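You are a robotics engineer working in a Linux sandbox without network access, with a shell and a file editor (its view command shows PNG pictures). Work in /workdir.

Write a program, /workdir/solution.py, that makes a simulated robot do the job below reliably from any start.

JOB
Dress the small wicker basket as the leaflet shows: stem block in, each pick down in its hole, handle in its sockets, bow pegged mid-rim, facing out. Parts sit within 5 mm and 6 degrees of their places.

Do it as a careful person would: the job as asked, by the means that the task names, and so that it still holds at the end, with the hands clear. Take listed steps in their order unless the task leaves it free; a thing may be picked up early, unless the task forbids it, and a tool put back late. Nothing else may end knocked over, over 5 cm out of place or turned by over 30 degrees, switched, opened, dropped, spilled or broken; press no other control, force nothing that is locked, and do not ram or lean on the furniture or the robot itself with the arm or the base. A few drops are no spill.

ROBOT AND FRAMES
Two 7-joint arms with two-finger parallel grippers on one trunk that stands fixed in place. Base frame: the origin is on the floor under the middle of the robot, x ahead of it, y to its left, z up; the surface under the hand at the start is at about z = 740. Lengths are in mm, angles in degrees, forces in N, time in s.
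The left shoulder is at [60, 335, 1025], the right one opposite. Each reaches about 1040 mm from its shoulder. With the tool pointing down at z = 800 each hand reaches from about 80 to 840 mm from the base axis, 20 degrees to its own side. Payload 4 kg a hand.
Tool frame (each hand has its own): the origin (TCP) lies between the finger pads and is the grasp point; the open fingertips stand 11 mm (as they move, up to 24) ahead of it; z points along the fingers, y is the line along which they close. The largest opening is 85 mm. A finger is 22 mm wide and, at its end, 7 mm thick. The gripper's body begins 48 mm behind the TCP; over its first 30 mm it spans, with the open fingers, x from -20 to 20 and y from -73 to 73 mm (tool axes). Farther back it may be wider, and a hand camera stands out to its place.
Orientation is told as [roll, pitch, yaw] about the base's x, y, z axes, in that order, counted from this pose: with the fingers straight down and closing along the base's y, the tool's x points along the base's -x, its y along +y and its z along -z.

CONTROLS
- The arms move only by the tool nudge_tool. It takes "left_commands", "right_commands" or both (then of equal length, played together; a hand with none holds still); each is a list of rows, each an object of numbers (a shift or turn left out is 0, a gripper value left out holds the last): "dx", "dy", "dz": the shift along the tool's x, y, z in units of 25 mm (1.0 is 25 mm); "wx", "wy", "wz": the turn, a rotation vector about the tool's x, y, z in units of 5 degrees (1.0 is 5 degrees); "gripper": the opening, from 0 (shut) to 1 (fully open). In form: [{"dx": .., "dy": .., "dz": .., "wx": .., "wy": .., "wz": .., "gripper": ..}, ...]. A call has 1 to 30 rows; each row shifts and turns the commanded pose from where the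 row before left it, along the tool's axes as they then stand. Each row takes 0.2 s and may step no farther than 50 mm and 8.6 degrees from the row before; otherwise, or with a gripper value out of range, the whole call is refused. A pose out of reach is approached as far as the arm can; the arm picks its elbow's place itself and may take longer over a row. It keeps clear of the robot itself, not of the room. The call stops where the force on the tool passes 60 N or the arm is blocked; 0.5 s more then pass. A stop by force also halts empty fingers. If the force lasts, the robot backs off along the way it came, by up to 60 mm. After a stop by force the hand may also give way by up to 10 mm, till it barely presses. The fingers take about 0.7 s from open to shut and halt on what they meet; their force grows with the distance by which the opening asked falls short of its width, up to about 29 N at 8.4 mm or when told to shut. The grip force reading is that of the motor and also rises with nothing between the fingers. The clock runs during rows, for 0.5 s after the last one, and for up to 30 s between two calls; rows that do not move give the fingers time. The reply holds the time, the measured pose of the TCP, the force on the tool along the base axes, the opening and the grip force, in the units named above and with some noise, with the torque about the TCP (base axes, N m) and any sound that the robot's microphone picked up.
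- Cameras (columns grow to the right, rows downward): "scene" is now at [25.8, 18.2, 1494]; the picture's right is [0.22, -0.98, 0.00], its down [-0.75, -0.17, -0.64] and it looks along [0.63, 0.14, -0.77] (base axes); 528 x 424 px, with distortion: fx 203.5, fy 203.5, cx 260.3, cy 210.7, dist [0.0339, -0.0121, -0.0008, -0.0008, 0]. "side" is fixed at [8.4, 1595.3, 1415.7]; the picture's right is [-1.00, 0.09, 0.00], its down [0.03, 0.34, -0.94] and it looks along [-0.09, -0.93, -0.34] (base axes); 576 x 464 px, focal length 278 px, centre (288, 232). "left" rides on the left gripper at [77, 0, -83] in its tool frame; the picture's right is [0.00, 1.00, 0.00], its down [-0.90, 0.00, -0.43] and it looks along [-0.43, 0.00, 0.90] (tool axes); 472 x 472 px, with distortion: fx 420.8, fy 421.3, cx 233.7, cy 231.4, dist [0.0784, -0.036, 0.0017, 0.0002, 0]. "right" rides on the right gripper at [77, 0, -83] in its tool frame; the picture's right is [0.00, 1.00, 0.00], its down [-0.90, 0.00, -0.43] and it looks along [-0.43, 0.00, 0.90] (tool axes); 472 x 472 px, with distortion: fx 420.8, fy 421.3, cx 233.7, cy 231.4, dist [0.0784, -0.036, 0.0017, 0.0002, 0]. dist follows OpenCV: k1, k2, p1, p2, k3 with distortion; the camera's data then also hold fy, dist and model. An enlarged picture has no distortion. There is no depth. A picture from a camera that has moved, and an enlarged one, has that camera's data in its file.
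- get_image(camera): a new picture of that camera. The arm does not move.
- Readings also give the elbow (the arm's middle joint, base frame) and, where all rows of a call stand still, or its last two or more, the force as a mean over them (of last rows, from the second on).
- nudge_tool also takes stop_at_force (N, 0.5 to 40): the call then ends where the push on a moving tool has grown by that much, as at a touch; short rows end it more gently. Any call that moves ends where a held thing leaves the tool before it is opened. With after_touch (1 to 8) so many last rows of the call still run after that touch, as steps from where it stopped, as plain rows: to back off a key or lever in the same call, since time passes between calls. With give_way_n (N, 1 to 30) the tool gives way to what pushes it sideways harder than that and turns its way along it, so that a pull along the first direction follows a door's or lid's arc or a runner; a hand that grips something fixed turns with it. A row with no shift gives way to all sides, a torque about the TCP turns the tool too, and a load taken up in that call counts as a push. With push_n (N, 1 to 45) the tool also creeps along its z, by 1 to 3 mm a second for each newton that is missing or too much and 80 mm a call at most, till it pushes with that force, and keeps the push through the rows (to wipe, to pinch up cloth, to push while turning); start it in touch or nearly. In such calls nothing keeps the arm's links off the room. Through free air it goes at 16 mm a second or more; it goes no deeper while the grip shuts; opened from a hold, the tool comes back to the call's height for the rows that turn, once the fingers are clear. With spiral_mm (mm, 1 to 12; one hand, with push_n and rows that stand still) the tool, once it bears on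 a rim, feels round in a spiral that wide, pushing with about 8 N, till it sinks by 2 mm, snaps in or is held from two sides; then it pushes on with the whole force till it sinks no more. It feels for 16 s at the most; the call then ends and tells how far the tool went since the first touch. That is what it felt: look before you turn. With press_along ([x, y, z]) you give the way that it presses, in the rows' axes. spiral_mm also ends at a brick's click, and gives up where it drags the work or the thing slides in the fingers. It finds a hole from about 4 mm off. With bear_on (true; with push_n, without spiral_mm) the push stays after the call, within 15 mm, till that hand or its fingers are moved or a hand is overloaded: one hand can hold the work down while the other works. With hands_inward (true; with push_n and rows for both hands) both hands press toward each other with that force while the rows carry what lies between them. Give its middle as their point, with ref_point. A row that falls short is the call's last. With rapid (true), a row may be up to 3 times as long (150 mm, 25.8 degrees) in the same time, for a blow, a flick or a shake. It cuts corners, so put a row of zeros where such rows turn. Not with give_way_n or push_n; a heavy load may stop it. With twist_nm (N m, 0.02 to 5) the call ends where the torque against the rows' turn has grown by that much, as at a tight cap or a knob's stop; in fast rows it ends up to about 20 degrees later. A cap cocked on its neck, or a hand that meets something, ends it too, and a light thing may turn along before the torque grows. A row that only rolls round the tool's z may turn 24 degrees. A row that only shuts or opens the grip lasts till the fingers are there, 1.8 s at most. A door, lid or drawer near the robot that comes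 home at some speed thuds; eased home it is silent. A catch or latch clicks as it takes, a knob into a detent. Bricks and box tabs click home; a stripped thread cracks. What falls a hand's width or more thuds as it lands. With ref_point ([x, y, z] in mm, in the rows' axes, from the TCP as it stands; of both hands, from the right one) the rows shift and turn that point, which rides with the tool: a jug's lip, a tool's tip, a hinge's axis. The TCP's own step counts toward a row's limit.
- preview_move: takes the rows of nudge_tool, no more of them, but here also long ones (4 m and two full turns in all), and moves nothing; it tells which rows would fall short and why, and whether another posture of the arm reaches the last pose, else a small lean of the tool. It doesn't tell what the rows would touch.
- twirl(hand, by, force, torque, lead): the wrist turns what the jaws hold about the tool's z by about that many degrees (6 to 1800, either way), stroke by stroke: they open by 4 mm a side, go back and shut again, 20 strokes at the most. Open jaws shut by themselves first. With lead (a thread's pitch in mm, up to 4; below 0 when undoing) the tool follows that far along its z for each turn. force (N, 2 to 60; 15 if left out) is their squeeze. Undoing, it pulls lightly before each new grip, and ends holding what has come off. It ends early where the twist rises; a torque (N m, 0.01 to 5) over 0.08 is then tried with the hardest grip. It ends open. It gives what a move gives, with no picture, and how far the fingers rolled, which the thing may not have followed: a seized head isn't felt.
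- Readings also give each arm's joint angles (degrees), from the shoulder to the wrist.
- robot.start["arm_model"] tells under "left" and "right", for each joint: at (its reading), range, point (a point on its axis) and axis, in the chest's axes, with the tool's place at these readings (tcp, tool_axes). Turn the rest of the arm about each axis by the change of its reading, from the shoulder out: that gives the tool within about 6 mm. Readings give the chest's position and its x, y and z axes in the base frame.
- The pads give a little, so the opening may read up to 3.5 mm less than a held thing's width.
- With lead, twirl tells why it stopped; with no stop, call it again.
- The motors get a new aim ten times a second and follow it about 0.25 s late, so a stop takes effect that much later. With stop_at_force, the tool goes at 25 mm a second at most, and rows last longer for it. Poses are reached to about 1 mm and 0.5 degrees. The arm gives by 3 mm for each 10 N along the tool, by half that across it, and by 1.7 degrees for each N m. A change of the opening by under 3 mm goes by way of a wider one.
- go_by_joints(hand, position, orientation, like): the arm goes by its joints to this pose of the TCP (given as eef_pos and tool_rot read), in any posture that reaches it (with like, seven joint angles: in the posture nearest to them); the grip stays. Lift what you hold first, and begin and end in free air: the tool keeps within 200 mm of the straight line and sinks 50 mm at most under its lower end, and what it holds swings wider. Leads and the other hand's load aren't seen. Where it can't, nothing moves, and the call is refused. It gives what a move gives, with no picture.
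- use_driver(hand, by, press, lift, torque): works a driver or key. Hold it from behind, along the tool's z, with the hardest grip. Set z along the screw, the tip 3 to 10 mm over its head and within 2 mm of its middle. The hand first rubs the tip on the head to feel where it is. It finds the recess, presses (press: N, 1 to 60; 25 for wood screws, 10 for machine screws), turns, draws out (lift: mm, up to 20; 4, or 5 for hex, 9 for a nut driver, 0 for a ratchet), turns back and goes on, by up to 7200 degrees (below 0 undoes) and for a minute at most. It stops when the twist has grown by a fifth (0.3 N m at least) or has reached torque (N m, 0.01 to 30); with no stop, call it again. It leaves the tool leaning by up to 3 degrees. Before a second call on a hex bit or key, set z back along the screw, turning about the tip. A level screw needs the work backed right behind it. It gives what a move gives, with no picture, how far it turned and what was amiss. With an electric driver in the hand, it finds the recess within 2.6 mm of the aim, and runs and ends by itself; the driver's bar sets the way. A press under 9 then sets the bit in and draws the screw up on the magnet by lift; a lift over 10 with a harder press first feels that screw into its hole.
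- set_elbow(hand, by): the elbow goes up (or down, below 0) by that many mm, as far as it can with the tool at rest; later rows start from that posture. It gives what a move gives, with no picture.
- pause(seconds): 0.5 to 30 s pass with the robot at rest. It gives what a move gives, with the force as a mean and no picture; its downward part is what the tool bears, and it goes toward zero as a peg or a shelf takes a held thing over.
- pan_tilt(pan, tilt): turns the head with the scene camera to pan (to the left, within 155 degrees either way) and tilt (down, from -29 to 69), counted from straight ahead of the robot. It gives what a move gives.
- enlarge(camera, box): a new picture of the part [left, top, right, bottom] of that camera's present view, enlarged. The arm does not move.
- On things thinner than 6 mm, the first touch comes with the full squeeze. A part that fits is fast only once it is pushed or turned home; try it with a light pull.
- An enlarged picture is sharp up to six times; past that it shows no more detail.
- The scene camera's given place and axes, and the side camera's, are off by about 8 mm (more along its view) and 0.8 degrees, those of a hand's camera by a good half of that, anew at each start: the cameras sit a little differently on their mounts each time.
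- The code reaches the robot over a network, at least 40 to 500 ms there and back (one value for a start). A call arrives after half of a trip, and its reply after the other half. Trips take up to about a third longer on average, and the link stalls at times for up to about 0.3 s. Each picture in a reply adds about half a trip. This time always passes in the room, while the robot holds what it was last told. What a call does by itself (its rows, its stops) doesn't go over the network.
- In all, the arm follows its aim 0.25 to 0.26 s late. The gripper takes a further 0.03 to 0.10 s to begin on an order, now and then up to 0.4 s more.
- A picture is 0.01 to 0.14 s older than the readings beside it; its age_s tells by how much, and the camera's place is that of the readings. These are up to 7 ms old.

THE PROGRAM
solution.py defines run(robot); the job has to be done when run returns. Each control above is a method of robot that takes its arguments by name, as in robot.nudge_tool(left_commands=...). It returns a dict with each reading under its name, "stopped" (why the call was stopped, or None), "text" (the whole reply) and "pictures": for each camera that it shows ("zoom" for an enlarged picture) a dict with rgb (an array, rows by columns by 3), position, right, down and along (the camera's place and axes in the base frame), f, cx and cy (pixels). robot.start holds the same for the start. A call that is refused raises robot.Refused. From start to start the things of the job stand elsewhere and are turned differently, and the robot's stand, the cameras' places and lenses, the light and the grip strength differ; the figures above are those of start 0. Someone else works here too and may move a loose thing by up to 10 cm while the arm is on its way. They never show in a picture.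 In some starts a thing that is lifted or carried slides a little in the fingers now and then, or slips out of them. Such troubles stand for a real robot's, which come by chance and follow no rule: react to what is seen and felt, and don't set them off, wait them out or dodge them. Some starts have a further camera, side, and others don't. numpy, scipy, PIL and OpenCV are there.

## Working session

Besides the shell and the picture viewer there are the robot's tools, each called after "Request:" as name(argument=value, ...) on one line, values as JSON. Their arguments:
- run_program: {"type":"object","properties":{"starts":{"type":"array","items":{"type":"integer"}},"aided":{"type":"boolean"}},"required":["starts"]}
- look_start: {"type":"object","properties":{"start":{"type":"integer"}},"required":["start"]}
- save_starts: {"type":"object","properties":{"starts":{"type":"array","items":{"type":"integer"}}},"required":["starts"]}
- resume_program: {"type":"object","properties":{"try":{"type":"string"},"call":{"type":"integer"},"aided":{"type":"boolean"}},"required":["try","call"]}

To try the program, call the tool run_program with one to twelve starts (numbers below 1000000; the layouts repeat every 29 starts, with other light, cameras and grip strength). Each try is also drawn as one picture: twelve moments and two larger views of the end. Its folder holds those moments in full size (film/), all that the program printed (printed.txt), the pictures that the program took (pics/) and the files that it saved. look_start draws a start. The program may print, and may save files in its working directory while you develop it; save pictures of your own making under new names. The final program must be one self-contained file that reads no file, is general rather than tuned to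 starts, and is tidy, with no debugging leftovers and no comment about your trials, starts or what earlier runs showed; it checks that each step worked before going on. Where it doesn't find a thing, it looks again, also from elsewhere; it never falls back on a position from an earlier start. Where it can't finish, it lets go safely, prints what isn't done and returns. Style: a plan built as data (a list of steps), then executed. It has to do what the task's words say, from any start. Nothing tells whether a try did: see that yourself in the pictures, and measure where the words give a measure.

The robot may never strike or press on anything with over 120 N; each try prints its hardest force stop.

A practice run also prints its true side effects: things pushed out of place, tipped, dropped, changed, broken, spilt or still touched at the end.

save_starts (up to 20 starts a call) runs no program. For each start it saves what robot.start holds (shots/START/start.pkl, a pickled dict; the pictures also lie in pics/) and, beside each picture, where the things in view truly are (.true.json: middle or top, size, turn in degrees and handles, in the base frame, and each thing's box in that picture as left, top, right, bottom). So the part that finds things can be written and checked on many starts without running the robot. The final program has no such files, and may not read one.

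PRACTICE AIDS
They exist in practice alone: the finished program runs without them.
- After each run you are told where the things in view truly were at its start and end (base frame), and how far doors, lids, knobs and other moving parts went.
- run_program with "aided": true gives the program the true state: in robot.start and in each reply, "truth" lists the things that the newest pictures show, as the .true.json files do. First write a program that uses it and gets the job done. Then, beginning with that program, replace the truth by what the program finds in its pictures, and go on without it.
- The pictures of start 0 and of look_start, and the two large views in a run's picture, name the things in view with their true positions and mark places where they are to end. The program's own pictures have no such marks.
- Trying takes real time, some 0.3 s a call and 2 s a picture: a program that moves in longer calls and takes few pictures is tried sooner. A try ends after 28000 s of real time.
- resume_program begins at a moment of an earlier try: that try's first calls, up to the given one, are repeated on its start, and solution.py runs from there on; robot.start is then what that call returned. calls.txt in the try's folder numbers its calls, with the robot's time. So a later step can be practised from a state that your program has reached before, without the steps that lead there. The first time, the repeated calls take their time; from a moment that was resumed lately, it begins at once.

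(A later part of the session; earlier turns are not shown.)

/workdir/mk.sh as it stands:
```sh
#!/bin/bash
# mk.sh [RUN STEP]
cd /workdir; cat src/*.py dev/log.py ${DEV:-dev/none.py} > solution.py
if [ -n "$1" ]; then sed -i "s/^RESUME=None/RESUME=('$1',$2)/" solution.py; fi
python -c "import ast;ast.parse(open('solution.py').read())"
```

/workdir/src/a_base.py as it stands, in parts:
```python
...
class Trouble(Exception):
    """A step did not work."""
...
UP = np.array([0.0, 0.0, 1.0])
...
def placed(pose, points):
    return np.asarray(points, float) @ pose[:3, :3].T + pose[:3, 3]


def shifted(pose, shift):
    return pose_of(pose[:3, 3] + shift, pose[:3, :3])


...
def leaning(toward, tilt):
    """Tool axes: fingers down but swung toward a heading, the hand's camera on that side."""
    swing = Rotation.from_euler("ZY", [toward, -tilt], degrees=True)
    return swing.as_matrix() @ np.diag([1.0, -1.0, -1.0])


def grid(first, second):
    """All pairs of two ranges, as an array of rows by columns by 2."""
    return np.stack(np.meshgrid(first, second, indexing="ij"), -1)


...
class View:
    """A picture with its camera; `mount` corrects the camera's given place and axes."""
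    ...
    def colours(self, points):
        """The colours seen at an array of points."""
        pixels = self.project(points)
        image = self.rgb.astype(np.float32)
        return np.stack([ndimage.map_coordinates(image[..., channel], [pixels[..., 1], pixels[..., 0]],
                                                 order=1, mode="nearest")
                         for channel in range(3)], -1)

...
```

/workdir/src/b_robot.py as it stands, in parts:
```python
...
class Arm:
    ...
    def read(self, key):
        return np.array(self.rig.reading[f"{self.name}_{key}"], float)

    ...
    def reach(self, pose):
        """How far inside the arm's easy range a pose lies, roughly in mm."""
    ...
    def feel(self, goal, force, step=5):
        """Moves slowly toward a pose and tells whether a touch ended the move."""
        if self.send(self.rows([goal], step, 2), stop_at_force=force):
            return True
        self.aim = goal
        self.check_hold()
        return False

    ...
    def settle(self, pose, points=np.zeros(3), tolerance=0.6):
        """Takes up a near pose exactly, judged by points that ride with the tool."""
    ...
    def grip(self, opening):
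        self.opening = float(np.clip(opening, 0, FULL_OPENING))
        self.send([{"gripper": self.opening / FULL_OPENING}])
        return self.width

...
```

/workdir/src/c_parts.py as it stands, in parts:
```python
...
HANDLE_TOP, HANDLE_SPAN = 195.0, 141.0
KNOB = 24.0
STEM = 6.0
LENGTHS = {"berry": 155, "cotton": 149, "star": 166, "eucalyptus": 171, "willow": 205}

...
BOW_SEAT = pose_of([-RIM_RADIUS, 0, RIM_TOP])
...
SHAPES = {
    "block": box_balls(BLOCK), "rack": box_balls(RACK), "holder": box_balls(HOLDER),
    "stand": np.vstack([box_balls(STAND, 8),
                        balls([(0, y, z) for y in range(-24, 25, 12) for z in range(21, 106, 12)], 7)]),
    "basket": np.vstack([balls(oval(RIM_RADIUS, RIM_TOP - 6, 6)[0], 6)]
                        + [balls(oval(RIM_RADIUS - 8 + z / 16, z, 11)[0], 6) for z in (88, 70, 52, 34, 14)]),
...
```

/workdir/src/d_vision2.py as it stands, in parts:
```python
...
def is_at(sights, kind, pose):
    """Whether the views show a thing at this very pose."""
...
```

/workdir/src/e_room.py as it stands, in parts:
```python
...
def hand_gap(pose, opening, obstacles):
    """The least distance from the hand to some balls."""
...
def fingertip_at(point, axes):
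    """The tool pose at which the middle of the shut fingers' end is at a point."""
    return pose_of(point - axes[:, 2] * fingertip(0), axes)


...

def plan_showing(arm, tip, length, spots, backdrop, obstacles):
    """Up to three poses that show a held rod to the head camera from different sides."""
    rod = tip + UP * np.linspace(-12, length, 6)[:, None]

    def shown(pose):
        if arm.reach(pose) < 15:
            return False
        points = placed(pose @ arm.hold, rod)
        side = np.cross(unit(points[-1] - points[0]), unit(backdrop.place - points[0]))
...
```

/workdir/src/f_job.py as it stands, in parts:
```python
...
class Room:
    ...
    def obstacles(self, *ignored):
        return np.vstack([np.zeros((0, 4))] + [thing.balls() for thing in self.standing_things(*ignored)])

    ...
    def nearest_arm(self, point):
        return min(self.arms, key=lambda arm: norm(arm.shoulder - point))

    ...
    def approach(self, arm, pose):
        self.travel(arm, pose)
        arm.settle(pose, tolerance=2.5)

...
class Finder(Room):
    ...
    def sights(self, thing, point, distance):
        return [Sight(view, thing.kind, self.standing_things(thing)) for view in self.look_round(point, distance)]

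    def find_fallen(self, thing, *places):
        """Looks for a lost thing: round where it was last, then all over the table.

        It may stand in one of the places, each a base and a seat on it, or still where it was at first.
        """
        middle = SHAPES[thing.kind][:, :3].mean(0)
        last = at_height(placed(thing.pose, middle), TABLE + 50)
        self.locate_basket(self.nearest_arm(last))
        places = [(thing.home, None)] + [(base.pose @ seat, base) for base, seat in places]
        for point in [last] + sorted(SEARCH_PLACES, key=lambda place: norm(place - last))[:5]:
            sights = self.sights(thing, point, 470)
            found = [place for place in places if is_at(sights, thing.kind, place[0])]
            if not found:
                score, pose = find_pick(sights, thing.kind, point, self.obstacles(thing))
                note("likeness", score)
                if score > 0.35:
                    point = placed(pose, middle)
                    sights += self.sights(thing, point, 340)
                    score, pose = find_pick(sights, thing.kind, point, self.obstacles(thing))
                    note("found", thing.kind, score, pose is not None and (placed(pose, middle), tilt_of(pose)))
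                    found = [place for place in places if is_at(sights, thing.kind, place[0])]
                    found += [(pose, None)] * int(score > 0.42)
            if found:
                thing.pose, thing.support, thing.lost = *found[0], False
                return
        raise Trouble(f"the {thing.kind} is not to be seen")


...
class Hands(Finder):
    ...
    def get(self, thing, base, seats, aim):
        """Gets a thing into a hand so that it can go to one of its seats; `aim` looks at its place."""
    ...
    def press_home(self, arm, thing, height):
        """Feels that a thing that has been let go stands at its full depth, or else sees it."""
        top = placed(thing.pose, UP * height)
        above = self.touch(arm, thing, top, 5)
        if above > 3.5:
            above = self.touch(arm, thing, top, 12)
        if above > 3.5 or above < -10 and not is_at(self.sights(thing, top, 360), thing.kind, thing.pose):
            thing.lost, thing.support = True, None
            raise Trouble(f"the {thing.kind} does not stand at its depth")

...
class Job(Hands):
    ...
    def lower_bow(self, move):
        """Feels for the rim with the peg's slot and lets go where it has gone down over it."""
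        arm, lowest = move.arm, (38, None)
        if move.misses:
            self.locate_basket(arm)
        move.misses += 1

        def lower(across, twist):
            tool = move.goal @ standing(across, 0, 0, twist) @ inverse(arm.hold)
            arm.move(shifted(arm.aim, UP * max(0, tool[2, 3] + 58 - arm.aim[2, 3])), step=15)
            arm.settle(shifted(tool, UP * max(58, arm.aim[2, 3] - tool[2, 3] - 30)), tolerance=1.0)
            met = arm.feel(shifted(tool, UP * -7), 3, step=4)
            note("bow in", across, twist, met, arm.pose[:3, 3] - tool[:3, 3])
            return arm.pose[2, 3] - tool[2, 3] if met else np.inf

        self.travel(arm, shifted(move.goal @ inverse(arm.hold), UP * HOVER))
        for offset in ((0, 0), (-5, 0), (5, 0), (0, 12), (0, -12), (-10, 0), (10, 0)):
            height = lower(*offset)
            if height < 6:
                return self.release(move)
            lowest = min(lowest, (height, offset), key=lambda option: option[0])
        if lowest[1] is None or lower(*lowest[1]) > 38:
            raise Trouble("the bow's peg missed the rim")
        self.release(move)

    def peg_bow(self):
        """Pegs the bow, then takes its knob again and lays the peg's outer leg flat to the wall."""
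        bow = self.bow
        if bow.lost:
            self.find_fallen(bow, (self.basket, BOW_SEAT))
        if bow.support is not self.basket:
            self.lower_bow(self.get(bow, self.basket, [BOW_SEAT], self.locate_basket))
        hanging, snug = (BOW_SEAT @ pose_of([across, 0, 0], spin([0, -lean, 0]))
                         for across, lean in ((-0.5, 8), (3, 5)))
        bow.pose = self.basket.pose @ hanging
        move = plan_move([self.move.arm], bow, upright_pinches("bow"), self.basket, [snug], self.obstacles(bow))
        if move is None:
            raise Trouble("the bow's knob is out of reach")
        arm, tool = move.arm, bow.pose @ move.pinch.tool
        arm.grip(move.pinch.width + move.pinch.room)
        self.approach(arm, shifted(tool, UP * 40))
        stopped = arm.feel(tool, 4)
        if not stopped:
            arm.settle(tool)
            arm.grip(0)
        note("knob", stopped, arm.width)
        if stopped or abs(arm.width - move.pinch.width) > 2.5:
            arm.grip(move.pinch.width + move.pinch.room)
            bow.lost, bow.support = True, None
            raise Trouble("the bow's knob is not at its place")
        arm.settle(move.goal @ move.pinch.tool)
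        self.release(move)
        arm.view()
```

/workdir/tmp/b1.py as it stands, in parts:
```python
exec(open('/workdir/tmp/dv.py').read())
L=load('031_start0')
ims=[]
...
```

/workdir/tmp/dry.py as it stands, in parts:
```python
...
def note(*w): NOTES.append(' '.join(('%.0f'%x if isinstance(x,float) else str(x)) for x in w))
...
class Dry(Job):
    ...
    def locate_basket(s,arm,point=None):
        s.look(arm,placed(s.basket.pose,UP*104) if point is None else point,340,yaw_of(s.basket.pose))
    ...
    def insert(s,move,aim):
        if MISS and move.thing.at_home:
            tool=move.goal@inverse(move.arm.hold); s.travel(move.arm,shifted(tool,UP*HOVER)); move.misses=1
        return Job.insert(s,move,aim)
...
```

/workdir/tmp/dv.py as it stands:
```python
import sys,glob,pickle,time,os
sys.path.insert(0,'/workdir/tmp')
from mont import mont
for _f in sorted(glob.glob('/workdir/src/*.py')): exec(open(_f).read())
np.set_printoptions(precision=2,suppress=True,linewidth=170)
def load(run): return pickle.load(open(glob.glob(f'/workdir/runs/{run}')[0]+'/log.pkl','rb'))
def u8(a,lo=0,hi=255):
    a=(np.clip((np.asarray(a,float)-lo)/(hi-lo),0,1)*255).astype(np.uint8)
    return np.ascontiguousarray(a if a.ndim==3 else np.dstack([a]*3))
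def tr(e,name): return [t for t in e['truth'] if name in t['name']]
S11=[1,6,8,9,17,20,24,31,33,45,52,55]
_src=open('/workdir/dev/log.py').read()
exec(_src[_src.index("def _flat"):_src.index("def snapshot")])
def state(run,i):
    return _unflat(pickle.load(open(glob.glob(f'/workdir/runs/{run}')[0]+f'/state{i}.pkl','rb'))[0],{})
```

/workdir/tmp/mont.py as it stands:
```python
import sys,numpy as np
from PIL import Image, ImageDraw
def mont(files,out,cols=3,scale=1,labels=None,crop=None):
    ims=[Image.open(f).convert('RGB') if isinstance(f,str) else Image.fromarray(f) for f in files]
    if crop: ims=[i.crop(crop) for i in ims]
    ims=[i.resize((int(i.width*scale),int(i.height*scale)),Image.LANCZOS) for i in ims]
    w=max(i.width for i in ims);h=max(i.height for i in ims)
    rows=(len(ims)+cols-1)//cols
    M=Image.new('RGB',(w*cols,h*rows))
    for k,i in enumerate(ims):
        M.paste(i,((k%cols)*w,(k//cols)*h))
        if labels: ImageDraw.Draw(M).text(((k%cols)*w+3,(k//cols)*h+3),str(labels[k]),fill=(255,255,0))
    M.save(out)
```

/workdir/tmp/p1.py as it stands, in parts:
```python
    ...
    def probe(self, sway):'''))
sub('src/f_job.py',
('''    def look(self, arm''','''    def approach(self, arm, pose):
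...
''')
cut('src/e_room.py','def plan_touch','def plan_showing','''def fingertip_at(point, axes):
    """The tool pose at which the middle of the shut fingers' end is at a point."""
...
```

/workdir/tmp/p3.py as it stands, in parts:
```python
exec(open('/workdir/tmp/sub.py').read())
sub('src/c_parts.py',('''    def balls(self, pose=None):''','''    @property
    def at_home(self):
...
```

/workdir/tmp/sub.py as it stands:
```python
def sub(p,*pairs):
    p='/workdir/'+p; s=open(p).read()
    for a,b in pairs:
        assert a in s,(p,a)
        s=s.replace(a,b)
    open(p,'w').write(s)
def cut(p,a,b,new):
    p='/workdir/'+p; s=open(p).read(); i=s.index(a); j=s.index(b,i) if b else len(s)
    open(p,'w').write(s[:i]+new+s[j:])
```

View /workdir/tmp/a.png

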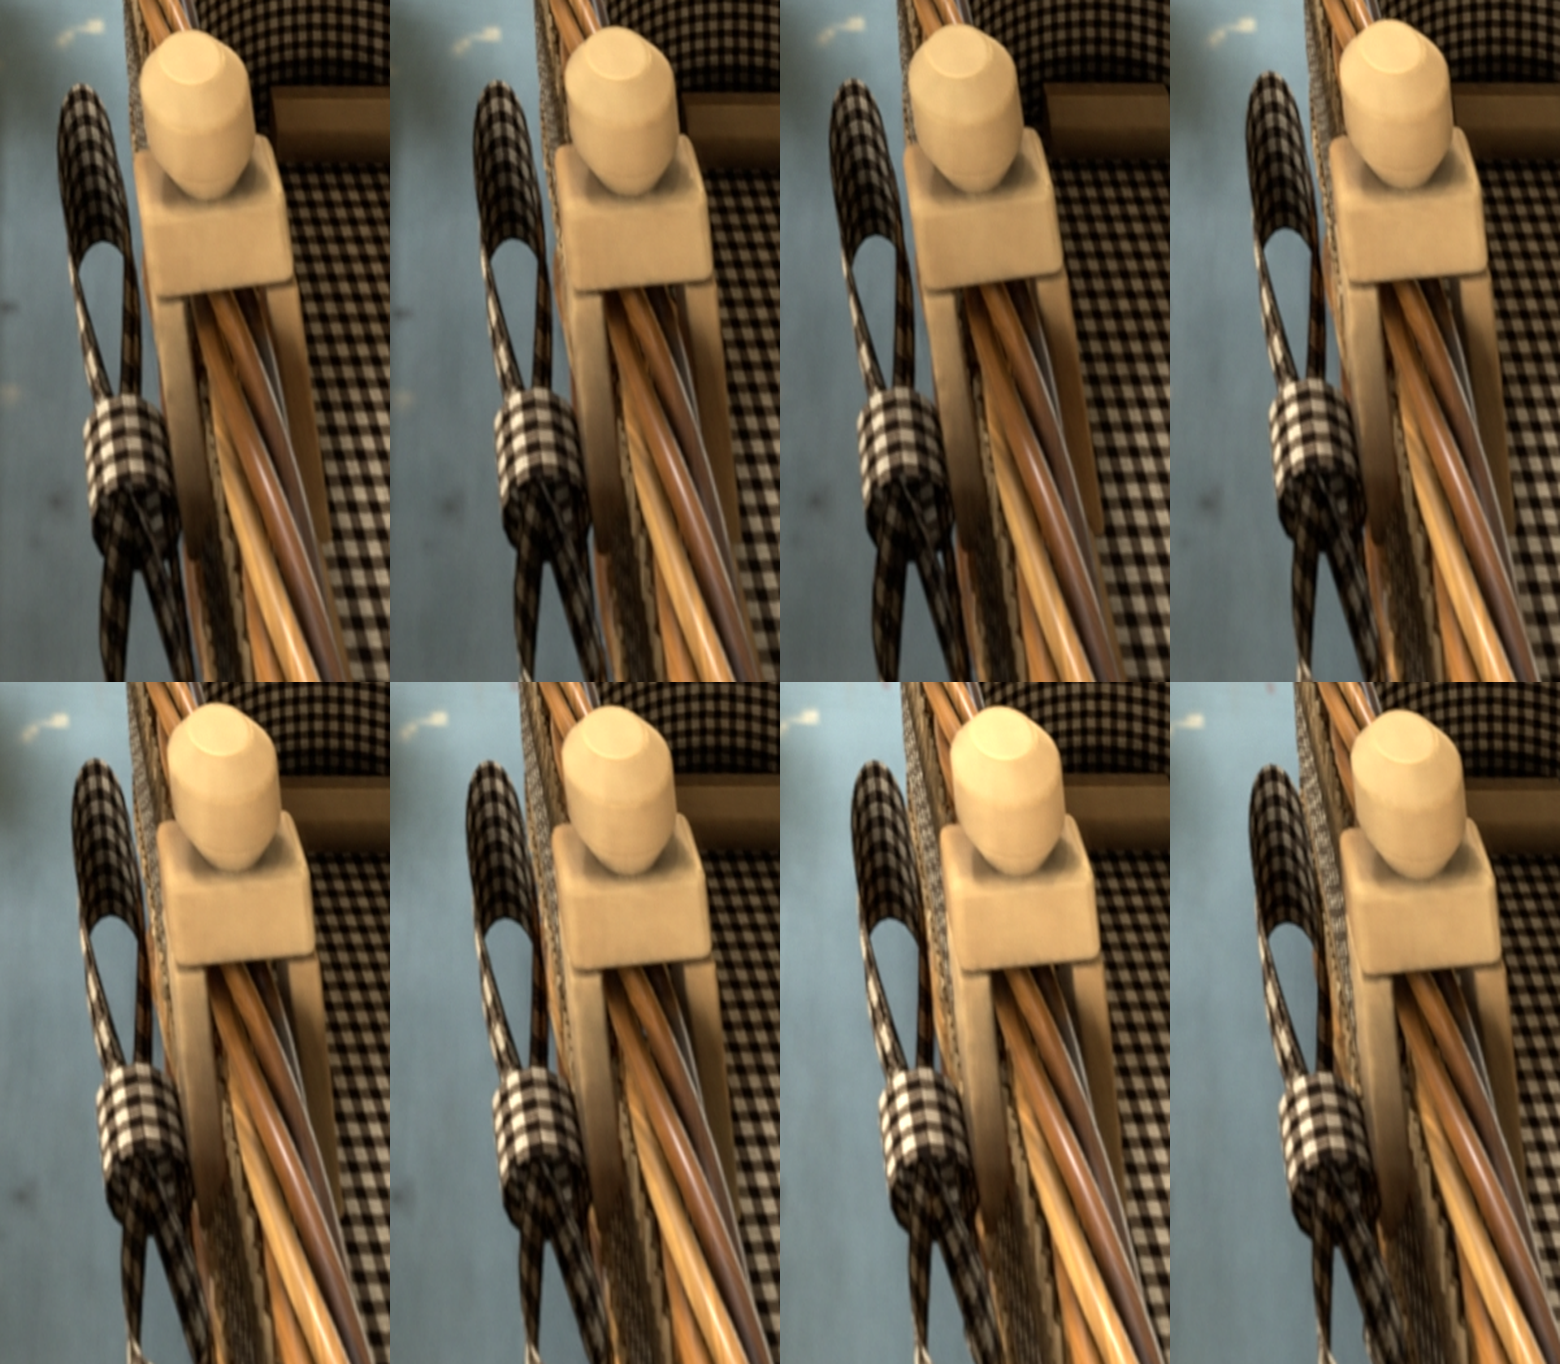

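```bash
cd /workdir && cat > tmp/b2.py <<'E'
exec(open('/workdir/tmp/dv.py').read())
L=load('031_start0')
ref=None
for i in (25,27,30,32,35,37,40,42,45,47,49,51):
    e=L[i]; v=View(e['pic'],e['mount']['right'][0])
    B=[p for k,p,l in e['things'] if k=='basket'][0]@BOW_SEAT
    def edge(x0,z0,z1,y,sign,w=3):
        zs=np.arange(z0,z1,0.5); best=[]
        for a in np.arange(0,12,0.05):
            xs=np.arange(-w,w,0.05)
            X=x0+xs[None]-(zs[:,None]-zs.mean())*np.tan(np.radians(a))
            c=np.log(v.colours(placed(B,np.stack([X,np.full(X.shape,y),zs[:,None]+0*X],-1)))[...,0]+8).mean(0)
            g=sign*ndimage.gaussian_filter1d(c,3,order=1)
            best.append((g.max(),a,x0+xs[g.argmax()]))
        return max(best)
    t=tr(e,'bow')[0]
    sh=np.array(t['centre'][0])-B[0,3]+4
    print(i,t['tilt'],'outer leg inner edge',np.round(edge(-5+sh,-14,-1,-6,-1,2.5),2),'inner leg outer edge',np.round(edge(13.5+sh,-33,-2,-6,-1,2.5),2))
E
python tmp/b2.py
```

```text
25 8 outer leg inner edge [ 0.07  9.4  -5.86] inner leg outer edge [ 0.06  7.5  13.39]
27 6 outer leg inner edge [ 0.06  7.05 -1.71] inner leg outer edge [ 0.05 11.95 17.94]
30 9 outer leg inner edge [ 0.06  8.9  -6.76] inner leg outer edge [ 0.05  8.3  12.24]
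32 6 outer leg inner edge [ 0.06  6.6  -2.31] inner leg outer edge [ 0.04  5.6  16.39]
35 9 outer leg inner edge [ 0.08 10.85 -6.33] inner leg outer edge [ 0.05  8.3  12.87]
37 6 outer leg inner edge [ 0.06  6.6  -2.63] inner leg outer edge [ 0.04  5.95 16.17]
40 9 outer leg inner edge [ 0.08  6.8  -6.51] inner leg outer edge [ 0.05 11.95 12.99]
42 6 outer leg inner edge [ 0.07  6.15 -1.71] inner leg outer edge [ 0.05  6.   17.09]
45 8 outer leg inner edge [ 0.09  8.75 -7.38] inner leg outer edge [ 0.04 11.5  12.02]
47 9 outer leg inner edge [ 0.08  9.2  -7.63] inner leg outer edge [ 0.05 11.95 11.87]
49 6 outer leg inner edge [ 0.07  6.4  -2.03] inner leg outer edge [ 0.04  6.1  16.77]
51 6 outer leg inner edge [ 0.07  6.05 -0.28] inner leg outer edge [ 0.04  5.5  18.47]
```

```bash
cd /workdir && cat > tmp/b2.py <<'E'
exec(open('/workdir/tmp/dv.py').read())
L=load('031_start0')
def rect(i):
    e=L[i]; v=View(e['pic'],e['mount']['right'][0])
    B=[p for k,p,l in e['things'] if k=='basket'][0]@BOW_SEAT
    t=tr(e,'bow')[0]; B=B.copy(); B[:2,3]=np.array(tr(e,'wicker')[0]['centre'][:2])-56*B[:2,0]
    pts=grid(np.arange(45,-60,-0.1),np.arange(-35,25,0.1))
    P=np.stack([pts[...,1],np.full(pts.shape[:2],0.),pts[...,0]],-1)
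    return np.log(v.colours(placed(B,P))[...,0]+10).astype(np.float32),t['tilt']
R,_=rect(27)
cv2.imwrite('/workdir/tmp/a.png',u8(R,2.5,5.3))
def match(I,box):
    r0,r1,c0,c1=box; T=R[r0:r1,c0:c1]; m=50
    S=cv2.matchTemplate(I[max(r0-m,0):r1+m,c0-m:c1+m],T,cv2.TM_CCOEFF_NORMED); r,c=np.unravel_index(S.argmax(),S.shape)
    c2=c+0.5*(S[r,c-1]-S[r,c+1])/(S[r,c-1]-2*S[r,c]+S[r,c+1])
    return (c2-m)*0.1,S.max()
for i in (25,27,30,32,35,37,40,42,45,47,49,51):
    I,t=rect(i)
    a,sa=match(I,(90,200,270,420)); b,sb=match(I,(660,800,170,290))
    print(i,t,'%.2f %.2f  rel %.2f'%(a,b,np.degrees((b-a)/63)),'%.2f %.2f'%(sa,sb))
E
python tmp/b2.py
```

```text
25 8 -2.41 -0.40  rel 1.83 0.94 0.98
27 6 -0.00 0.00  rel 0.00 1.00 1.00
30 9 -2.60 -0.15  rel 2.22 0.90 0.98
32 6 -1.34 -0.40  rel 0.86 0.96 0.99
35 9 -2.27 0.03  rel 2.09 0.90 0.97
37 6 -0.35 -0.35  rel -0.00 0.97 0.97
40 9 -3.08 -0.16  rel 2.66 0.91 0.97
42 6 -0.89 -0.11  rel 0.71 0.96 0.97
45 8 -2.94 -0.72  rel 2.02 0.94 0.97
47 9 -3.08 -0.91  rel 1.97 0.92 0.97
49 6 -1.98 -0.29  rel 1.53 0.90 0.95
51 6 0.16 -0.57  rel -0.67 0.89 0.93
```

View /workdir/tmp/a.png

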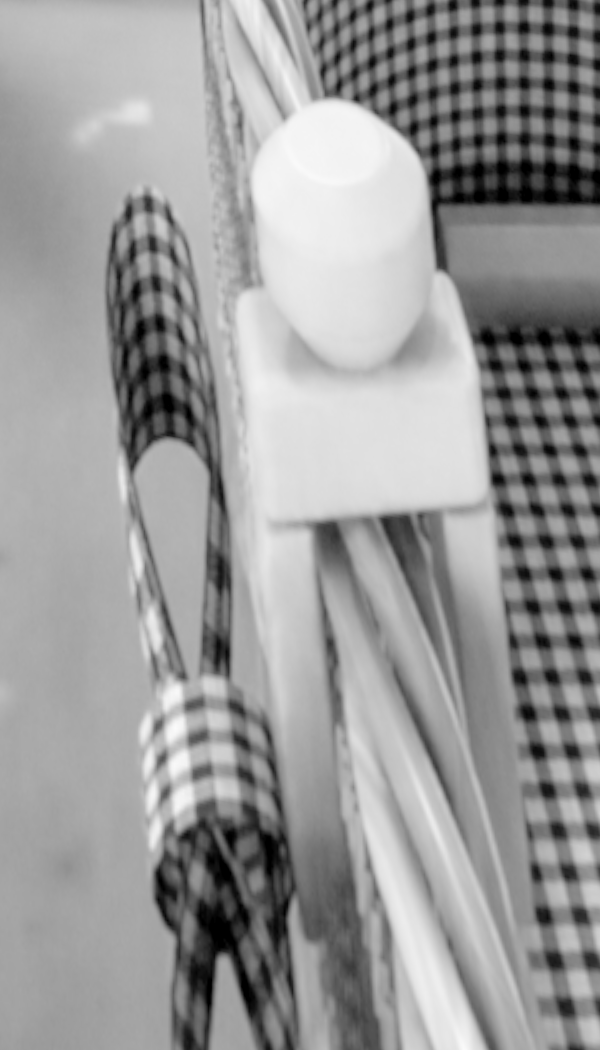

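```bash
cd /workdir && cat >> tmp/b2.py <<'E'
print()
def knob(I):
    out=[]
    for r in range(150,300,5):
        row=I[r]; top=np.percentile(row[250:450],90); m=row>top-0.33
        lab,n=ndimage.label(m); k=lab[330]
        idx=np.flatnonzero(lab==k)
        if k and 140<len(idx)<200: out.append((r,idx[0],idx[-1]))
    return np.array(out)
def right_edge(I):
    g=-ndimage.gaussian_filter(I,(8,2),order=(0,1))
    return np.median([380+g[r,380:460].argmax() for r in range(170,250,4)])*0.1
r0=right_edge(R)
for i in (25,27,30,32,35,37,40,42,45,47,49,51):
    I,t=rect(i); b,sb=match(I,(690,800,150,270)); a=right_edge(I)-r0
    print(i,t,'%.2f %.2f rel %.2f'%(a,b,np.degrees((b-a)/54)))
E
python tmp/b2.py | tail -12
```

```text
25 8 -2.50 -0.40 rel 2.22
27 6 0.00 -0.00 rel -0.00
30 9 -3.05 -0.13 rel 3.09
32 6 -0.50 -0.37 rel 0.14
35 9 -2.90 0.04 rel 3.12
37 6 -0.35 -0.29 rel 0.07
40 9 -3.05 -0.12 rel 3.11
42 6 -0.35 -0.05 rel 0.31
45 8 -3.55 -0.66 rel 3.07
47 9 -3.80 -0.85 rel 3.13
49 6 -0.35 -0.26 rel 0.10
51 6 -0.55 -0.52 rel 0.03
```

```bash
cd /workdir && cat > tmp/p5.py <<'E'
import sys; sys.path.insert(0,'tmp')
from sub import *
cut('src/f_job.py','    def peg_bow(self):',None,'''    def peg_bow(self):
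        bow, arm = self.bow, self.nearest_arm(self.basket.pose[:3, 3])
        if bow.lost:
            self.find_fallen(bow, (self.basket, BOW_SEAT))
        if bow.support is not self.basket:
            move = self.get(bow, self.basket, [BOW_SEAT], self.locate_basket)
            self.lower_bow(move)
            arm = move.arm
        self.press_home(arm, bow, KNOB + 9)
        self.straighten_bow(arm)

    def straighten_bow(self, arm):
        """The peg's slot has play, in which the bow sags; this lays its outer leg flat to the basket."""
        self.locate_basket(arm)
        inward = self.basket.pose[:3, 0]
        poke = plan_poke(arm, self.bow.pose, self.obstacles(self.bow))
        arm.grip(0)
        self.approach(arm, shifted(poke, UP * 30 - inward * 16))
        arm.settle(shifted(poke, inward * -9))
        met = arm.feel(shifted(poke, inward * 4), 6, step=0.8)
        short = (poke[:3, 3] - arm.pose[:3, 3]) @ inward
        note("poke", met, short, arm.read("wrist_force"))
        arm.move(shifted(arm.aim, inward * -5), step=1.5)
        arm.move(shifted(poke, UP * 50 - inward * 20), step=15)
        if short > 1.5:
            raise Trouble("the bow's peg does not lie flat to the basket")
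''')
sub('src/f_job.py',("            if height < 6:\n","            if height < 15:\n"))
sub('src/e_room.py',("def plan_showing(",'''def plan_poke(arm, bow, obstacles):
    """A pose at which the shut fingers' front edge lies on the outer leg of the bow's peg."""
    options = []
    for tilt in range(20, 46, 5):
        axes = leaning(0, tilt)
        pose = bow @ fingertip_at(PEG_LEG - axes[:, 0] * 11, axes)
        options.append((min(hand_gap(pose, 0, obstacles), 4) + 0.3 * min(arm.reach(pose), 20)
                        - 0.05 * abs(tilt - 30), pose))
    return max(options, key=lambda option: option[0])[1]


def plan_showing('''))
sub('src/c_parts.py',("KNOB = 24.0\n","KNOB = 24.0\nPEG_LEG = np.array([-11.0, 0.0, -12.0])\n"))
E
python tmp/p5.py; python tmp/dry.py 0 9 8 20 24 2>&1 | cut -c1-300; ls runs/026_start0 runs/026_start9 | grep fall; cat tmp/f1.py tmp/f5.py
```

```text
0 10s cpu 550s [623. 144.] l90/0/30 l-40/10/0 l-80/25/0 l-70/10/0 l-70/20/0 l-90/10/0 r70/25/0 l-10/10/0 l0/15/0 l-60/10/0 l0/10/15 l0/10/3 l0/10/15 l0/18/0 r-20/40/0 loose 0 []
9 3s cpu 580s [549.  57.] l-90/0/30 l-100/10/0 r60/15/0 l-100/10/0 r60/10/0 l-100/10/0 r60/10/0 l-10/10/0 r0/10/0 l-60/10/0 r0/10/15 l0/10/3 l0/10/15 l0/20/0 r-40/30/0 loose 0 []
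8 5s cpu 585s [733. 115.] l-90/15/36 l-50/35/0 r60/45/0 l-60/40/0 r70/50/0 l-70/50/0 r70/40/0 l0/15/0 l0/30/0 l-60/25/0 r10/25/15 l0/20/6 l0/20/18 l0/31/0 r40/30/0 loose 0 []
20 3s cpu 540s [611. 174.] l-90/0/30 l-50/10/0 l-70/15/0 l60/10/0 l-80/25/0 l-60/10/0 r60/15/0 l-10/10/0 l0/15/0 l-60/10/0 l0/10/15 l0/10/3 l0/10/15 l0/14/0 l-40/30/0 loose 0 ['!!reach -15 left [527.4  196.4  856.79]']
24 4s cpu 569s [535.  55.] l-90/0/30 l-100/10/0 l-60/10/0 l-100/10/0 r60/10/0 l-100/10/0 r60/10/0 r0/30/0 l0/15/0 l-60/0/0 r10/5/15 l0/10/3 l0/5/15 l0/15/0 r-40/25/0 loose 0 []
fall1.pkl
fall2.pkl
fall3.pkl
fall4.pkl
fall5.pkl
fall1.pkl
fall2.pkl
fall3.pkl
fall4.pkl
fall5.pkl
exec(open('/workdir/tmp/dv.py').read())
def falls(run):
    L=load(run); d=glob.glob(f'/workdir/runs/{run}')[0]
    for f in sorted(glob.glob(d+'/fall*.pkl')):
        F=pickle.load(open(f,'rb')); F['log']=L[F['first']:F['end']]; F['run']=run; yield F
def sheet(ims,cols,path='/workdir/tmp/a.png',size=None):
    h,w=size or ims[0].shape[:2]
    ims=[cv2.resize(i,(w,h),interpolation=cv2.INTER_AREA) for i in ims]
    while len(ims)%cols: ims.append(np.zeros_like(ims[0]))
    cv2.imwrite(path,np.vstack([np.hstack(ims[i:i+cols]) for i in range(0,len(ims),cols)])[...,::-1])
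if __name__=='__main__':
    ims=[]
    for F in falls(sys.argv[1]):
        hs=[e for e in F['log'] if e['cam']!='scene']
        print(F['kind'],len(hs))
        for e in (hs[:5]+[hs[0]]*5)[:5]: ims.append(e['pic']['rgb'][...,:3])
    sheet(ims,5,size=(320,320))
exec(open('/workdir/tmp/f3.py').read().split("if __name__=='__main__':\n  ims")[0])
exec(open('/workdir/tmp/dry.py').read().split("exec(open('/workdir/tmp/dv.py').read())")[1].split("class Back")[0])
def case(F):
    p=f"/workdir/tmp/cache_{F['run']}_{F['first']}.pkl"
    if not os.path.exists(p):
        known=[Thing(k,q,q) for k,q in F['things']]; obs=np.vstack([t.balls() for t in known])
        S=[Sight(v,F['kind'],known) for v in views_of(F,0)+views_of(F,1)]
        pickle.dump(find_pick(S,F['kind'],placed(F['last'],UP*60),obs),open(p,'wb'))
    return pickle.load(open(p,'rb'))
for run in sys.argv[1:]:
    for F,number in zip(falls(run),(1,5,10,11,8)):
        sc,pose=case(F)
        if pose is None: continue
        j=Job(Fake(0)); 
        for a in j.arms: setpose(a,a.rest)
        for k,q in F['things']: j.add(k,q)
        j.block,j.basket=[[t for t in j.things if t.kind==k][0] for k in ('block','basket')]
        th=j.add(F['kind'],np.eye(4)); th.pose=pose
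        seat=pose_of(BLOCK_HOLES[number]-UP*HOLE_DEPTH); t=time.time(); out=[]
        try:
            for _ in range(3):
                m=j.choose_move(th,j.block,[seat]); s,e=th.pose@m.pinch.tool,m.goal@m.pinch.tool
                out.append((m.arm.name,'seat' if m.base else 'table',m.pinch.point[2],'start tilt',round(180-tilt_of(s)),'end',round(180-tilt_of(e)),round(heading(e[:3,2])),'cam up',round(e[2,0],1),'drop',m.drop))
                NOTES.clear(); j.take(m)
                if m.base: j.travel(m.arm,shifted(m.goal@m.pinch.tool,UP*HOVER)); break
                j.lay_down(m); th.lost=False
        except Trouble as e: out.append(str(e))
        print(run,F['kind'],'%.2f'%sc,round(tilt_of(pose)),round(heading(pose[:3,2])),'x up %.2f'%pose[2,0],'%.0fs'%(time.time()-t),out,[n for n in NOTES if '!!' in n or 'loos' in n],flush=True)
```

```bash
cd /workdir && cat > tmp/p5.py <<'E'
import sys; sys.path.insert(0,'tmp')
from sub import *
sub('src/f_job.py',
('''        self.locate_basket(arm)
        inward = self.basket.pose[:3, 0]
        poke = plan_poke(arm, self.bow.pose, self.obstacles(self.bow))
''','''        obstacles = self.obstacles(self.bow)
        arm = max([arm, *self.arms], key=lambda arm: min(arm.reach(plan_poke(arm, self.bow.pose, obstacles)), 10))
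        self.locate_basket(arm)
        poke, inward = plan_poke(arm, self.bow.pose, obstacles), self.basket.pose[:3, 0]
'''),
('''        middle = SHAPES[thing.kind][:, :3].mean(0)
        last =''','''        if thing.kind not in LENGTHS:
            raise Trouble(f"the {thing.kind} is not to be seen")
        middle = SHAPES[thing.kind][:, :3].mean(0)
        last ='''),
("above < -10 and not is_at(self.sights(thing, top, 360), thing.kind, thing.pose):","above < -10 and (thing.kind == 'bow' or not is_at(self.sights(thing, top, 360), thing.kind, thing.pose)):"))
E
python tmp/p5.py; python tmp/dry.py 2>&1 | cut -c1-40,170-330 | grep -v "loose 0 \[\]" ; ./mk.sh
```

```text
0 11s cpu 550s [623. 144.] l90/0/30 l-40ose 0 []
1 5s cpu 562s [655. 114.] l-90/5/32 l-10se 0 []
2 11s cpu 573s [601.  44.] l90/0/30 r40/se 0 []
3 4s cpu 548s [634. 178.] l-90/0/30 l-40se 0 []
4 10s cpu 551s [616. 134.] l-90/0/30 l-4oose 0 []
5 9s cpu 551s [595. 135.] l-90/0/30 l-40oose 0 []
6 8s cpu 558s [666. 147.] l90/25/42 l-50se 0 []
8 5s cpu 585s [733. 115.] l-90/15/36 l-5 0 []
9 3s cpu 580s [549.  57.] l-90/0/30 l-10oose 0 []
10 11s cpu 550s [616. 136.] l90/5/32 l-4oose 0 []
11 4s cpu 547s [619. 150.] l-90/0/30 l-5oose 0 []
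12 5s cpu 548s [611. 150.] l90/5/32 l-40ose 0 []
13 4s cpu 563s [658. 117.] l-90/5/32 l-1ose 0 []
16 3s cpu 549s [614. 169.] l-90/0/30 l-6oose 0 []
17 13s cpu 577s [723. 136.] l-90/10/34 loose 1 []
19 3s cpu 568s [556. 152.] l90/5/32 l-10 loose 0 ['!!hook']
20 3s cpu 547s [611. 174.] l-90/0/30 l-5ose 0 []
21 4s cpu 556s [661. 185.] l-90/0/30 l-5se 0 []
22 4s cpu 581s [634. 136.] l-90/0/30 l-2ose 0 ['!!hook']
23 3s cpu 581s [558.  62.] l-90/30/44 l-oose 0 []
24 5s cpu 569s [535.  55.] l-90/0/30 l-1se 0 []
26 5s cpu 567s [707. 176.] l-90/0/30 l-1e 0 []
27 4s cpu 581s [569.  70.] l-90/0/30 l-8ose 0 []
28 4s cpu 550s [600. 171.] l90/5/32 l-80oose 0 []
```

Request:
run_program(starts=[19,49,35,22], aided=true)

```text
start 19: the program ran to its end; ended at 1983 s after 1097 calls; force stops 0; side effects: cotton pick on the floor; picture: runs/032_start19/film.png
truly, at the start (base frame, mm): small wicker basket middle [556.0, 152.0, 795.0], turned -92.0 degrees; drilled stem block middle [429.0, 174.0, 762.0], turned -95.0 degrees; red berry pick middle [495.0, -141.0, 827.0], turned -90.0 degrees; cotton boll pick middle [420.0, 383.0, 825.0], turned -90.0 degrees; yellow star pick middle [421.0, -64.0, 833.0], turned -90.0 degrees; yellow star pick middle [496.0, 460.0, 833.0], turned -90.0 degrees; cotton boll pick middle [420.0, -141.0, 825.0], turned -90.0 degrees; red berry pick middle [421.0, 460.0, 827.0], turned -90.0 degrees; eucalyptus pick middle [494.0, 383.0, 835.0], turned -90.0 degrees; willow leaf pick middle [569.0, -64.0, 853.0], turned -90.0 degrees; willow leaf pick middle [569.0, 460.0, 853.0], turned -90.0 degrees; willow leaf pick middle [569.0, -139.0, 853.0], turned -90.0 degrees; willow leaf pick middle [569.0, 385.0, 853.0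], turned -90.0 degrees; eucalyptus pick middle [494.0, -65.0, 835.0], turned -90.0 degrees; twisted basket handle middle [555.0, 558.0, 849.0], turned 0.0 degrees; pegged gingham bow middle [539.0, -238.0, 826.0], turned -90.0 degrees
truly, at the end (base frame, mm): small wicker basket middle [554.0, 152.0, 795.0], turned -92.0 degrees; drilled stem block middle [553.0, 152.0, 768.0], turned -92.0 degrees; red berry pick middle [532.0, 59.0, 834.0], turned -97.0 degrees; cotton boll pick middle [264.0, 640.0, 9.0], turned 87.0 degrees; yellow star pick middle [533.0, 142.0, 840.0], turned -100.0 degrees; yellow star pick middle [535.0, 184.0, 840.0], turned -91.0 degrees; cotton boll pick middle [533.0, 101.0, 832.0], turned -97.0 degrees; red berry pick middle [541.0, 266.0, 834.0], turned -92.0 degrees; eucalyptus pick middle [575.0, 244.0, 842.0], turned -93.0 degrees; willow leaf pick middle [572.0, 122.0, 860.0], turned -92.0 degrees; willow leaf pick middle [572.0, 204.0, 860.0], turned -93.0 degrees; willow leaf pick middle [570.0, 80.0, 860.0], turned -92.0 degrees; willow leaf pick middle [572.0, 164.0, 860.0], turned -93.0 degrees; eucalyptus pick middle [566.0, 34.0, 842.0], turned -92.0 degrees; twisted basket handle middle [554.0, 152.0, 911.0], turned -92.0 degrees; pegged gingham bow middle [494.0, 151.0, 824.0], turned -92.0 degrees
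cotton pick in hole 8: the cotton missed its hole
cotton pick in hole 8: the cotton left the fingers
cotton pick in hole 8: the cotton is not to be seen
cotton pick in hole 8: the cotton is not to be seen
cotton pick in hole 8: the cotton is not to be seen
cotton pick in hole 8: the cotton is not to be seen
cotton pick in hole 8: the cotton is not to be seen
cotton pick in hole 11: the cotton missed its hole
star pick in hole 10: the star left the fingers
star pick in hole 10: the star missed its hole
Not done: cotton pick in hole 8

start 49: the program ran to its end; ended at 687 s after 465 calls; force stops 0; side effects: none; picture: runs/032_start49/film.png
truly, at the start (base frame, mm): small wicker basket middle [611.0, 174.0, 795.0], turned -105.0 degrees; drilled stem block middle [448.0, 129.0, 762.0], turned -92.0 degrees; red berry pick middle [495.0, -141.0, 827.0], turned -90.0 degrees; cotton boll pick middle [420.0, 383.0, 825.0], turned -90.0 degrees; yellow star pick middle [421.0, -64.0, 833.0], turned -90.0 degrees; yellow star pick middle [496.0, 460.0, 833.0], turned -90.0 degrees; cotton boll pick middle [420.0, -141.0, 825.0], turned -90.0 degrees; red berry pick middle [421.0, 459.0, 827.0], turned -90.0 degrees; eucalyptus pick middle [494.0, 383.0, 835.0], turned -90.0 degrees; willow leaf pick middle [569.0, -64.0, 853.0], turned -90.0 degrees; willow leaf pick middle [569.0, 460.0, 853.0], turned -90.0 degrees; willow leaf pick middle [569.0, -140.0, 853.0], turned -90.0 degrees; willow leaf pick middle [569.0, 385.0, 853.0], turned -90.0 degrees; eucalyptus pick middle [494.0, -65.0, 835.0], turned -90.0 degrees; twisted basket handle middle [555.0, 558.0, 849.0], turned 0.0 degrees; pegged gingham bow middle [539.0, -238.0,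 826.0], turned -90.0 degrees
truly, at the end (base frame, mm): small wicker basket middle [609.0, 175.0, 795.0], turned -106.0 degrees; drilled stem block middle [609.0, 175.0, 768.0], turned -106.0 degrees; red berry pick middle [567.0, 87.0, 834.0], turned -111.0 degrees; cotton boll pick middle [612.0, 251.0, 832.0], turned -106.0 degrees; yellow star pick middle [588.0, 168.0, 840.0], turned -106.0 degrees; yellow star pick middle [600.0, 208.0, 840.0], turned -105.0 degrees; cotton boll pick middle [575.0, 129.0, 831.0], turned -106.0 degrees; red berry pick middle [624.0, 289.0, 834.0], turned -105.0 degrees; eucalyptus pick middle [651.0, 259.0, 842.0], turned -104.0 degrees; willow leaf pick middle [618.0, 142.0, 860.0], turned -106.0 degrees; willow leaf pick middle [638.0, 221.0, 860.0], turned -106.0 degrees; willow leaf pick middle [608.0, 101.0, 860.0], turned -105.0 degrees; willow leaf pick middle [628.0, 182.0, 860.0], turned -105.0 degrees; eucalyptus pick middle [593.0, 57.0, 842.0], turned -107.0 degrees; twisted basket handle middle [610.0, 175.0, 911.0], turned -106.0 degrees; pegged gingham bow middle [550.0, 188.0, 824.0], turned -106.0 degrees
star pick in hole 10: the star missed its hole
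The basket is dressed.

start 35: the program ran to its end; ended at 842 s after 560 calls; force stops 0; side effects: none; picture: runs/032_start35/film.png
truly, at the start (base frame, mm): small wicker basket middle [666.0, 147.0, 795.0], turned -86.0 degrees; drilled stem block middle [532.0, 220.0, 762.0], turned -93.0 degrees; red berry pick middle [595.0, -141.0, 827.0], turned -90.0 degrees; cotton boll pick middle [520.0, 383.0, 825.0], turned -90.0 degrees; yellow star pick middle [521.0, -64.0, 833.0], turned -90.0 degrees; yellow star pick middle [596.0, 460.0, 833.0], turned -90.0 degrees; cotton boll pick middle [520.0, -141.0, 825.0], turned -90.0 degrees; red berry pick middle [521.0, 459.0, 827.0], turned -90.0 degrees; eucalyptus pick middle [594.0, 383.0, 835.0], turned -90.0 degrees; willow leaf pick middle [669.0, -64.0, 853.0], turned -90.0 degrees; willow leaf pick middle [669.0, 460.0, 853.0], turned -90.0 degrees; willow leaf pick middle [669.0, -140.0, 853.0], turned -90.0 degrees; willow leaf pick middle [669.0, 385.0, 853.0], turned -90.0 degrees; eucalyptus pick middle [594.0, -65.0, 835.0], turned -90.0 degrees; twisted basket handle middle [655.0, 558.0, 849.0], turned 0.0 degrees; pegged gingham bow middle [639.0, -238.0, 826.0], turned -90.0 degrees
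truly, at the end (base frame, mm): small wicker basket middle [663.0, 146.0, 795.0], turned -87.0 degrees; drilled stem block middle [663.0, 145.0, 768.0], turned -87.0 degrees; red berry pick middle [649.0, 49.0, 834.0], turned -90.0 degrees; cotton boll pick middle [639.0, 216.0, 831.0], turned -87.0 degrees; yellow star pick middle [647.0, 134.0, 840.0], turned -86.0 degrees; yellow star pick middle [642.0, 176.0, 840.0], turned -89.0 degrees; cotton boll pick middle [648.0, 92.0, 832.0], turned -86.0 degrees; red berry pick middle [638.0, 257.0, 834.0], turned -84.0 degrees; eucalyptus pick middle [676.0, 239.0, 842.0], turned -84.0 degrees; willow leaf pick middle [682.0, 155.0, 860.0], turned -78.0 degrees; willow leaf pick middle [685.0, 75.0, 860.0], turned -87.0 degrees; willow leaf pick middle [680.0, 115.0, 860.0], turned -88.0 degrees; willow leaf pick middle [678.0, 196.0, 860.0], turned -87.0 degrees; eucalyptus pick middle [686.0, 29.0, 842.0], turned -86.0 degrees; twisted basket handle middle [663.0, 146.0, 911.0], turned -87.0 degrees; pegged gingham bow middle [603.0, 141.0, 824.0], turned -87.0 degrees
willow pick in hole 2: the willow missed its hole
handle in its sockets: the handle missed its hole
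The basket is dressed.

start 22: the program ran to its end; ended at 759 s after 497 calls; force stops 0; side effects: none; picture: runs/032_start22/film.png
truly, at the start (base frame, mm): small wicker basket middle [634.0, 136.0, 795.0], turned -88.0 degrees; drilled stem block middle [509.0, 100.0, 762.0], turned -87.0 degrees; red berry pick middle [545.0, -191.0, 827.0], turned -90.0 degrees; cotton boll pick middle [470.0, 333.0, 825.0], turned -90.0 degrees; yellow star pick middle [471.0, -114.0, 833.0], turned -90.0 degrees; yellow star pick middle [546.0, 410.0, 833.0], turned -90.0 degrees; cotton boll pick middle [470.0, -191.0, 825.0], turned -90.0 degrees; red berry pick middle [471.0, 410.0, 827.0], turned -90.0 degrees; eucalyptus pick middle [544.0, 333.0, 835.0], turned -90.0 degrees; willow leaf pick middle [619.0, -114.0, 853.0], turned -90.0 degrees; willow leaf pick middle [619.0, 410.0, 853.0], turned -90.0 degrees; willow leaf pick middle [619.0, -189.0, 853.0], turned -90.0 degrees; willow leaf pick middle [619.0, 335.0, 853.0], turned -90.0 degrees; eucalyptus pick middle [544.0, -115.0, 835.0], turned -90.0 degrees; twisted basket handle middle [605.0, 508.0, 849.0], turned 0.0 degrees; pegged gingham bow middle [589.0, -288.0, 826.0], turned -90.0 degrees
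truly, at the end (base frame, mm): small wicker basket middle [631.0, 136.0, 795.0], turned -88.0 degrees; drilled stem block middle [631.0, 135.0, 768.0], turned -88.0 degrees; red berry pick middle [617.0, 41.0, 834.0], turned -92.0 degrees; cotton boll pick middle [610.0, 209.0, 832.0], turned -88.0 degrees; yellow star pick middle [611.0, 123.0, 840.0], turned -88.0 degrees; yellow star pick middle [610.0, 166.0, 840.0], turned -90.0 degrees; cotton boll pick middle [614.0, 83.0, 832.0], turned -87.0 degrees; red berry pick middle [609.0, 248.0, 834.0], turned -86.0 degrees; eucalyptus pick middle [644.0, 229.0, 842.0], turned -89.0 degrees; willow leaf pick middle [652.0, 105.0, 860.0], turned -88.0 degrees; willow leaf pick middle [645.0, 189.0, 860.0], turned -93.0 degrees; willow leaf pick middle [649.0, 63.0, 860.0], turned -92.0 degrees; willow leaf pick middle [649.0, 144.0, 860.0], turned -97.0 degrees; eucalyptus pick middle [650.0, 21.0, 842.0], turned -87.0 degrees; twisted basket handle middle [631.0, 136.0, 911.0], turned -88.0 degrees; pegged gingham bow middle [571.0, 131.0, 824.0], turned -88.0 degrees
willow pick in hole 3: the willow missed its hole
The basket is dressed.
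```

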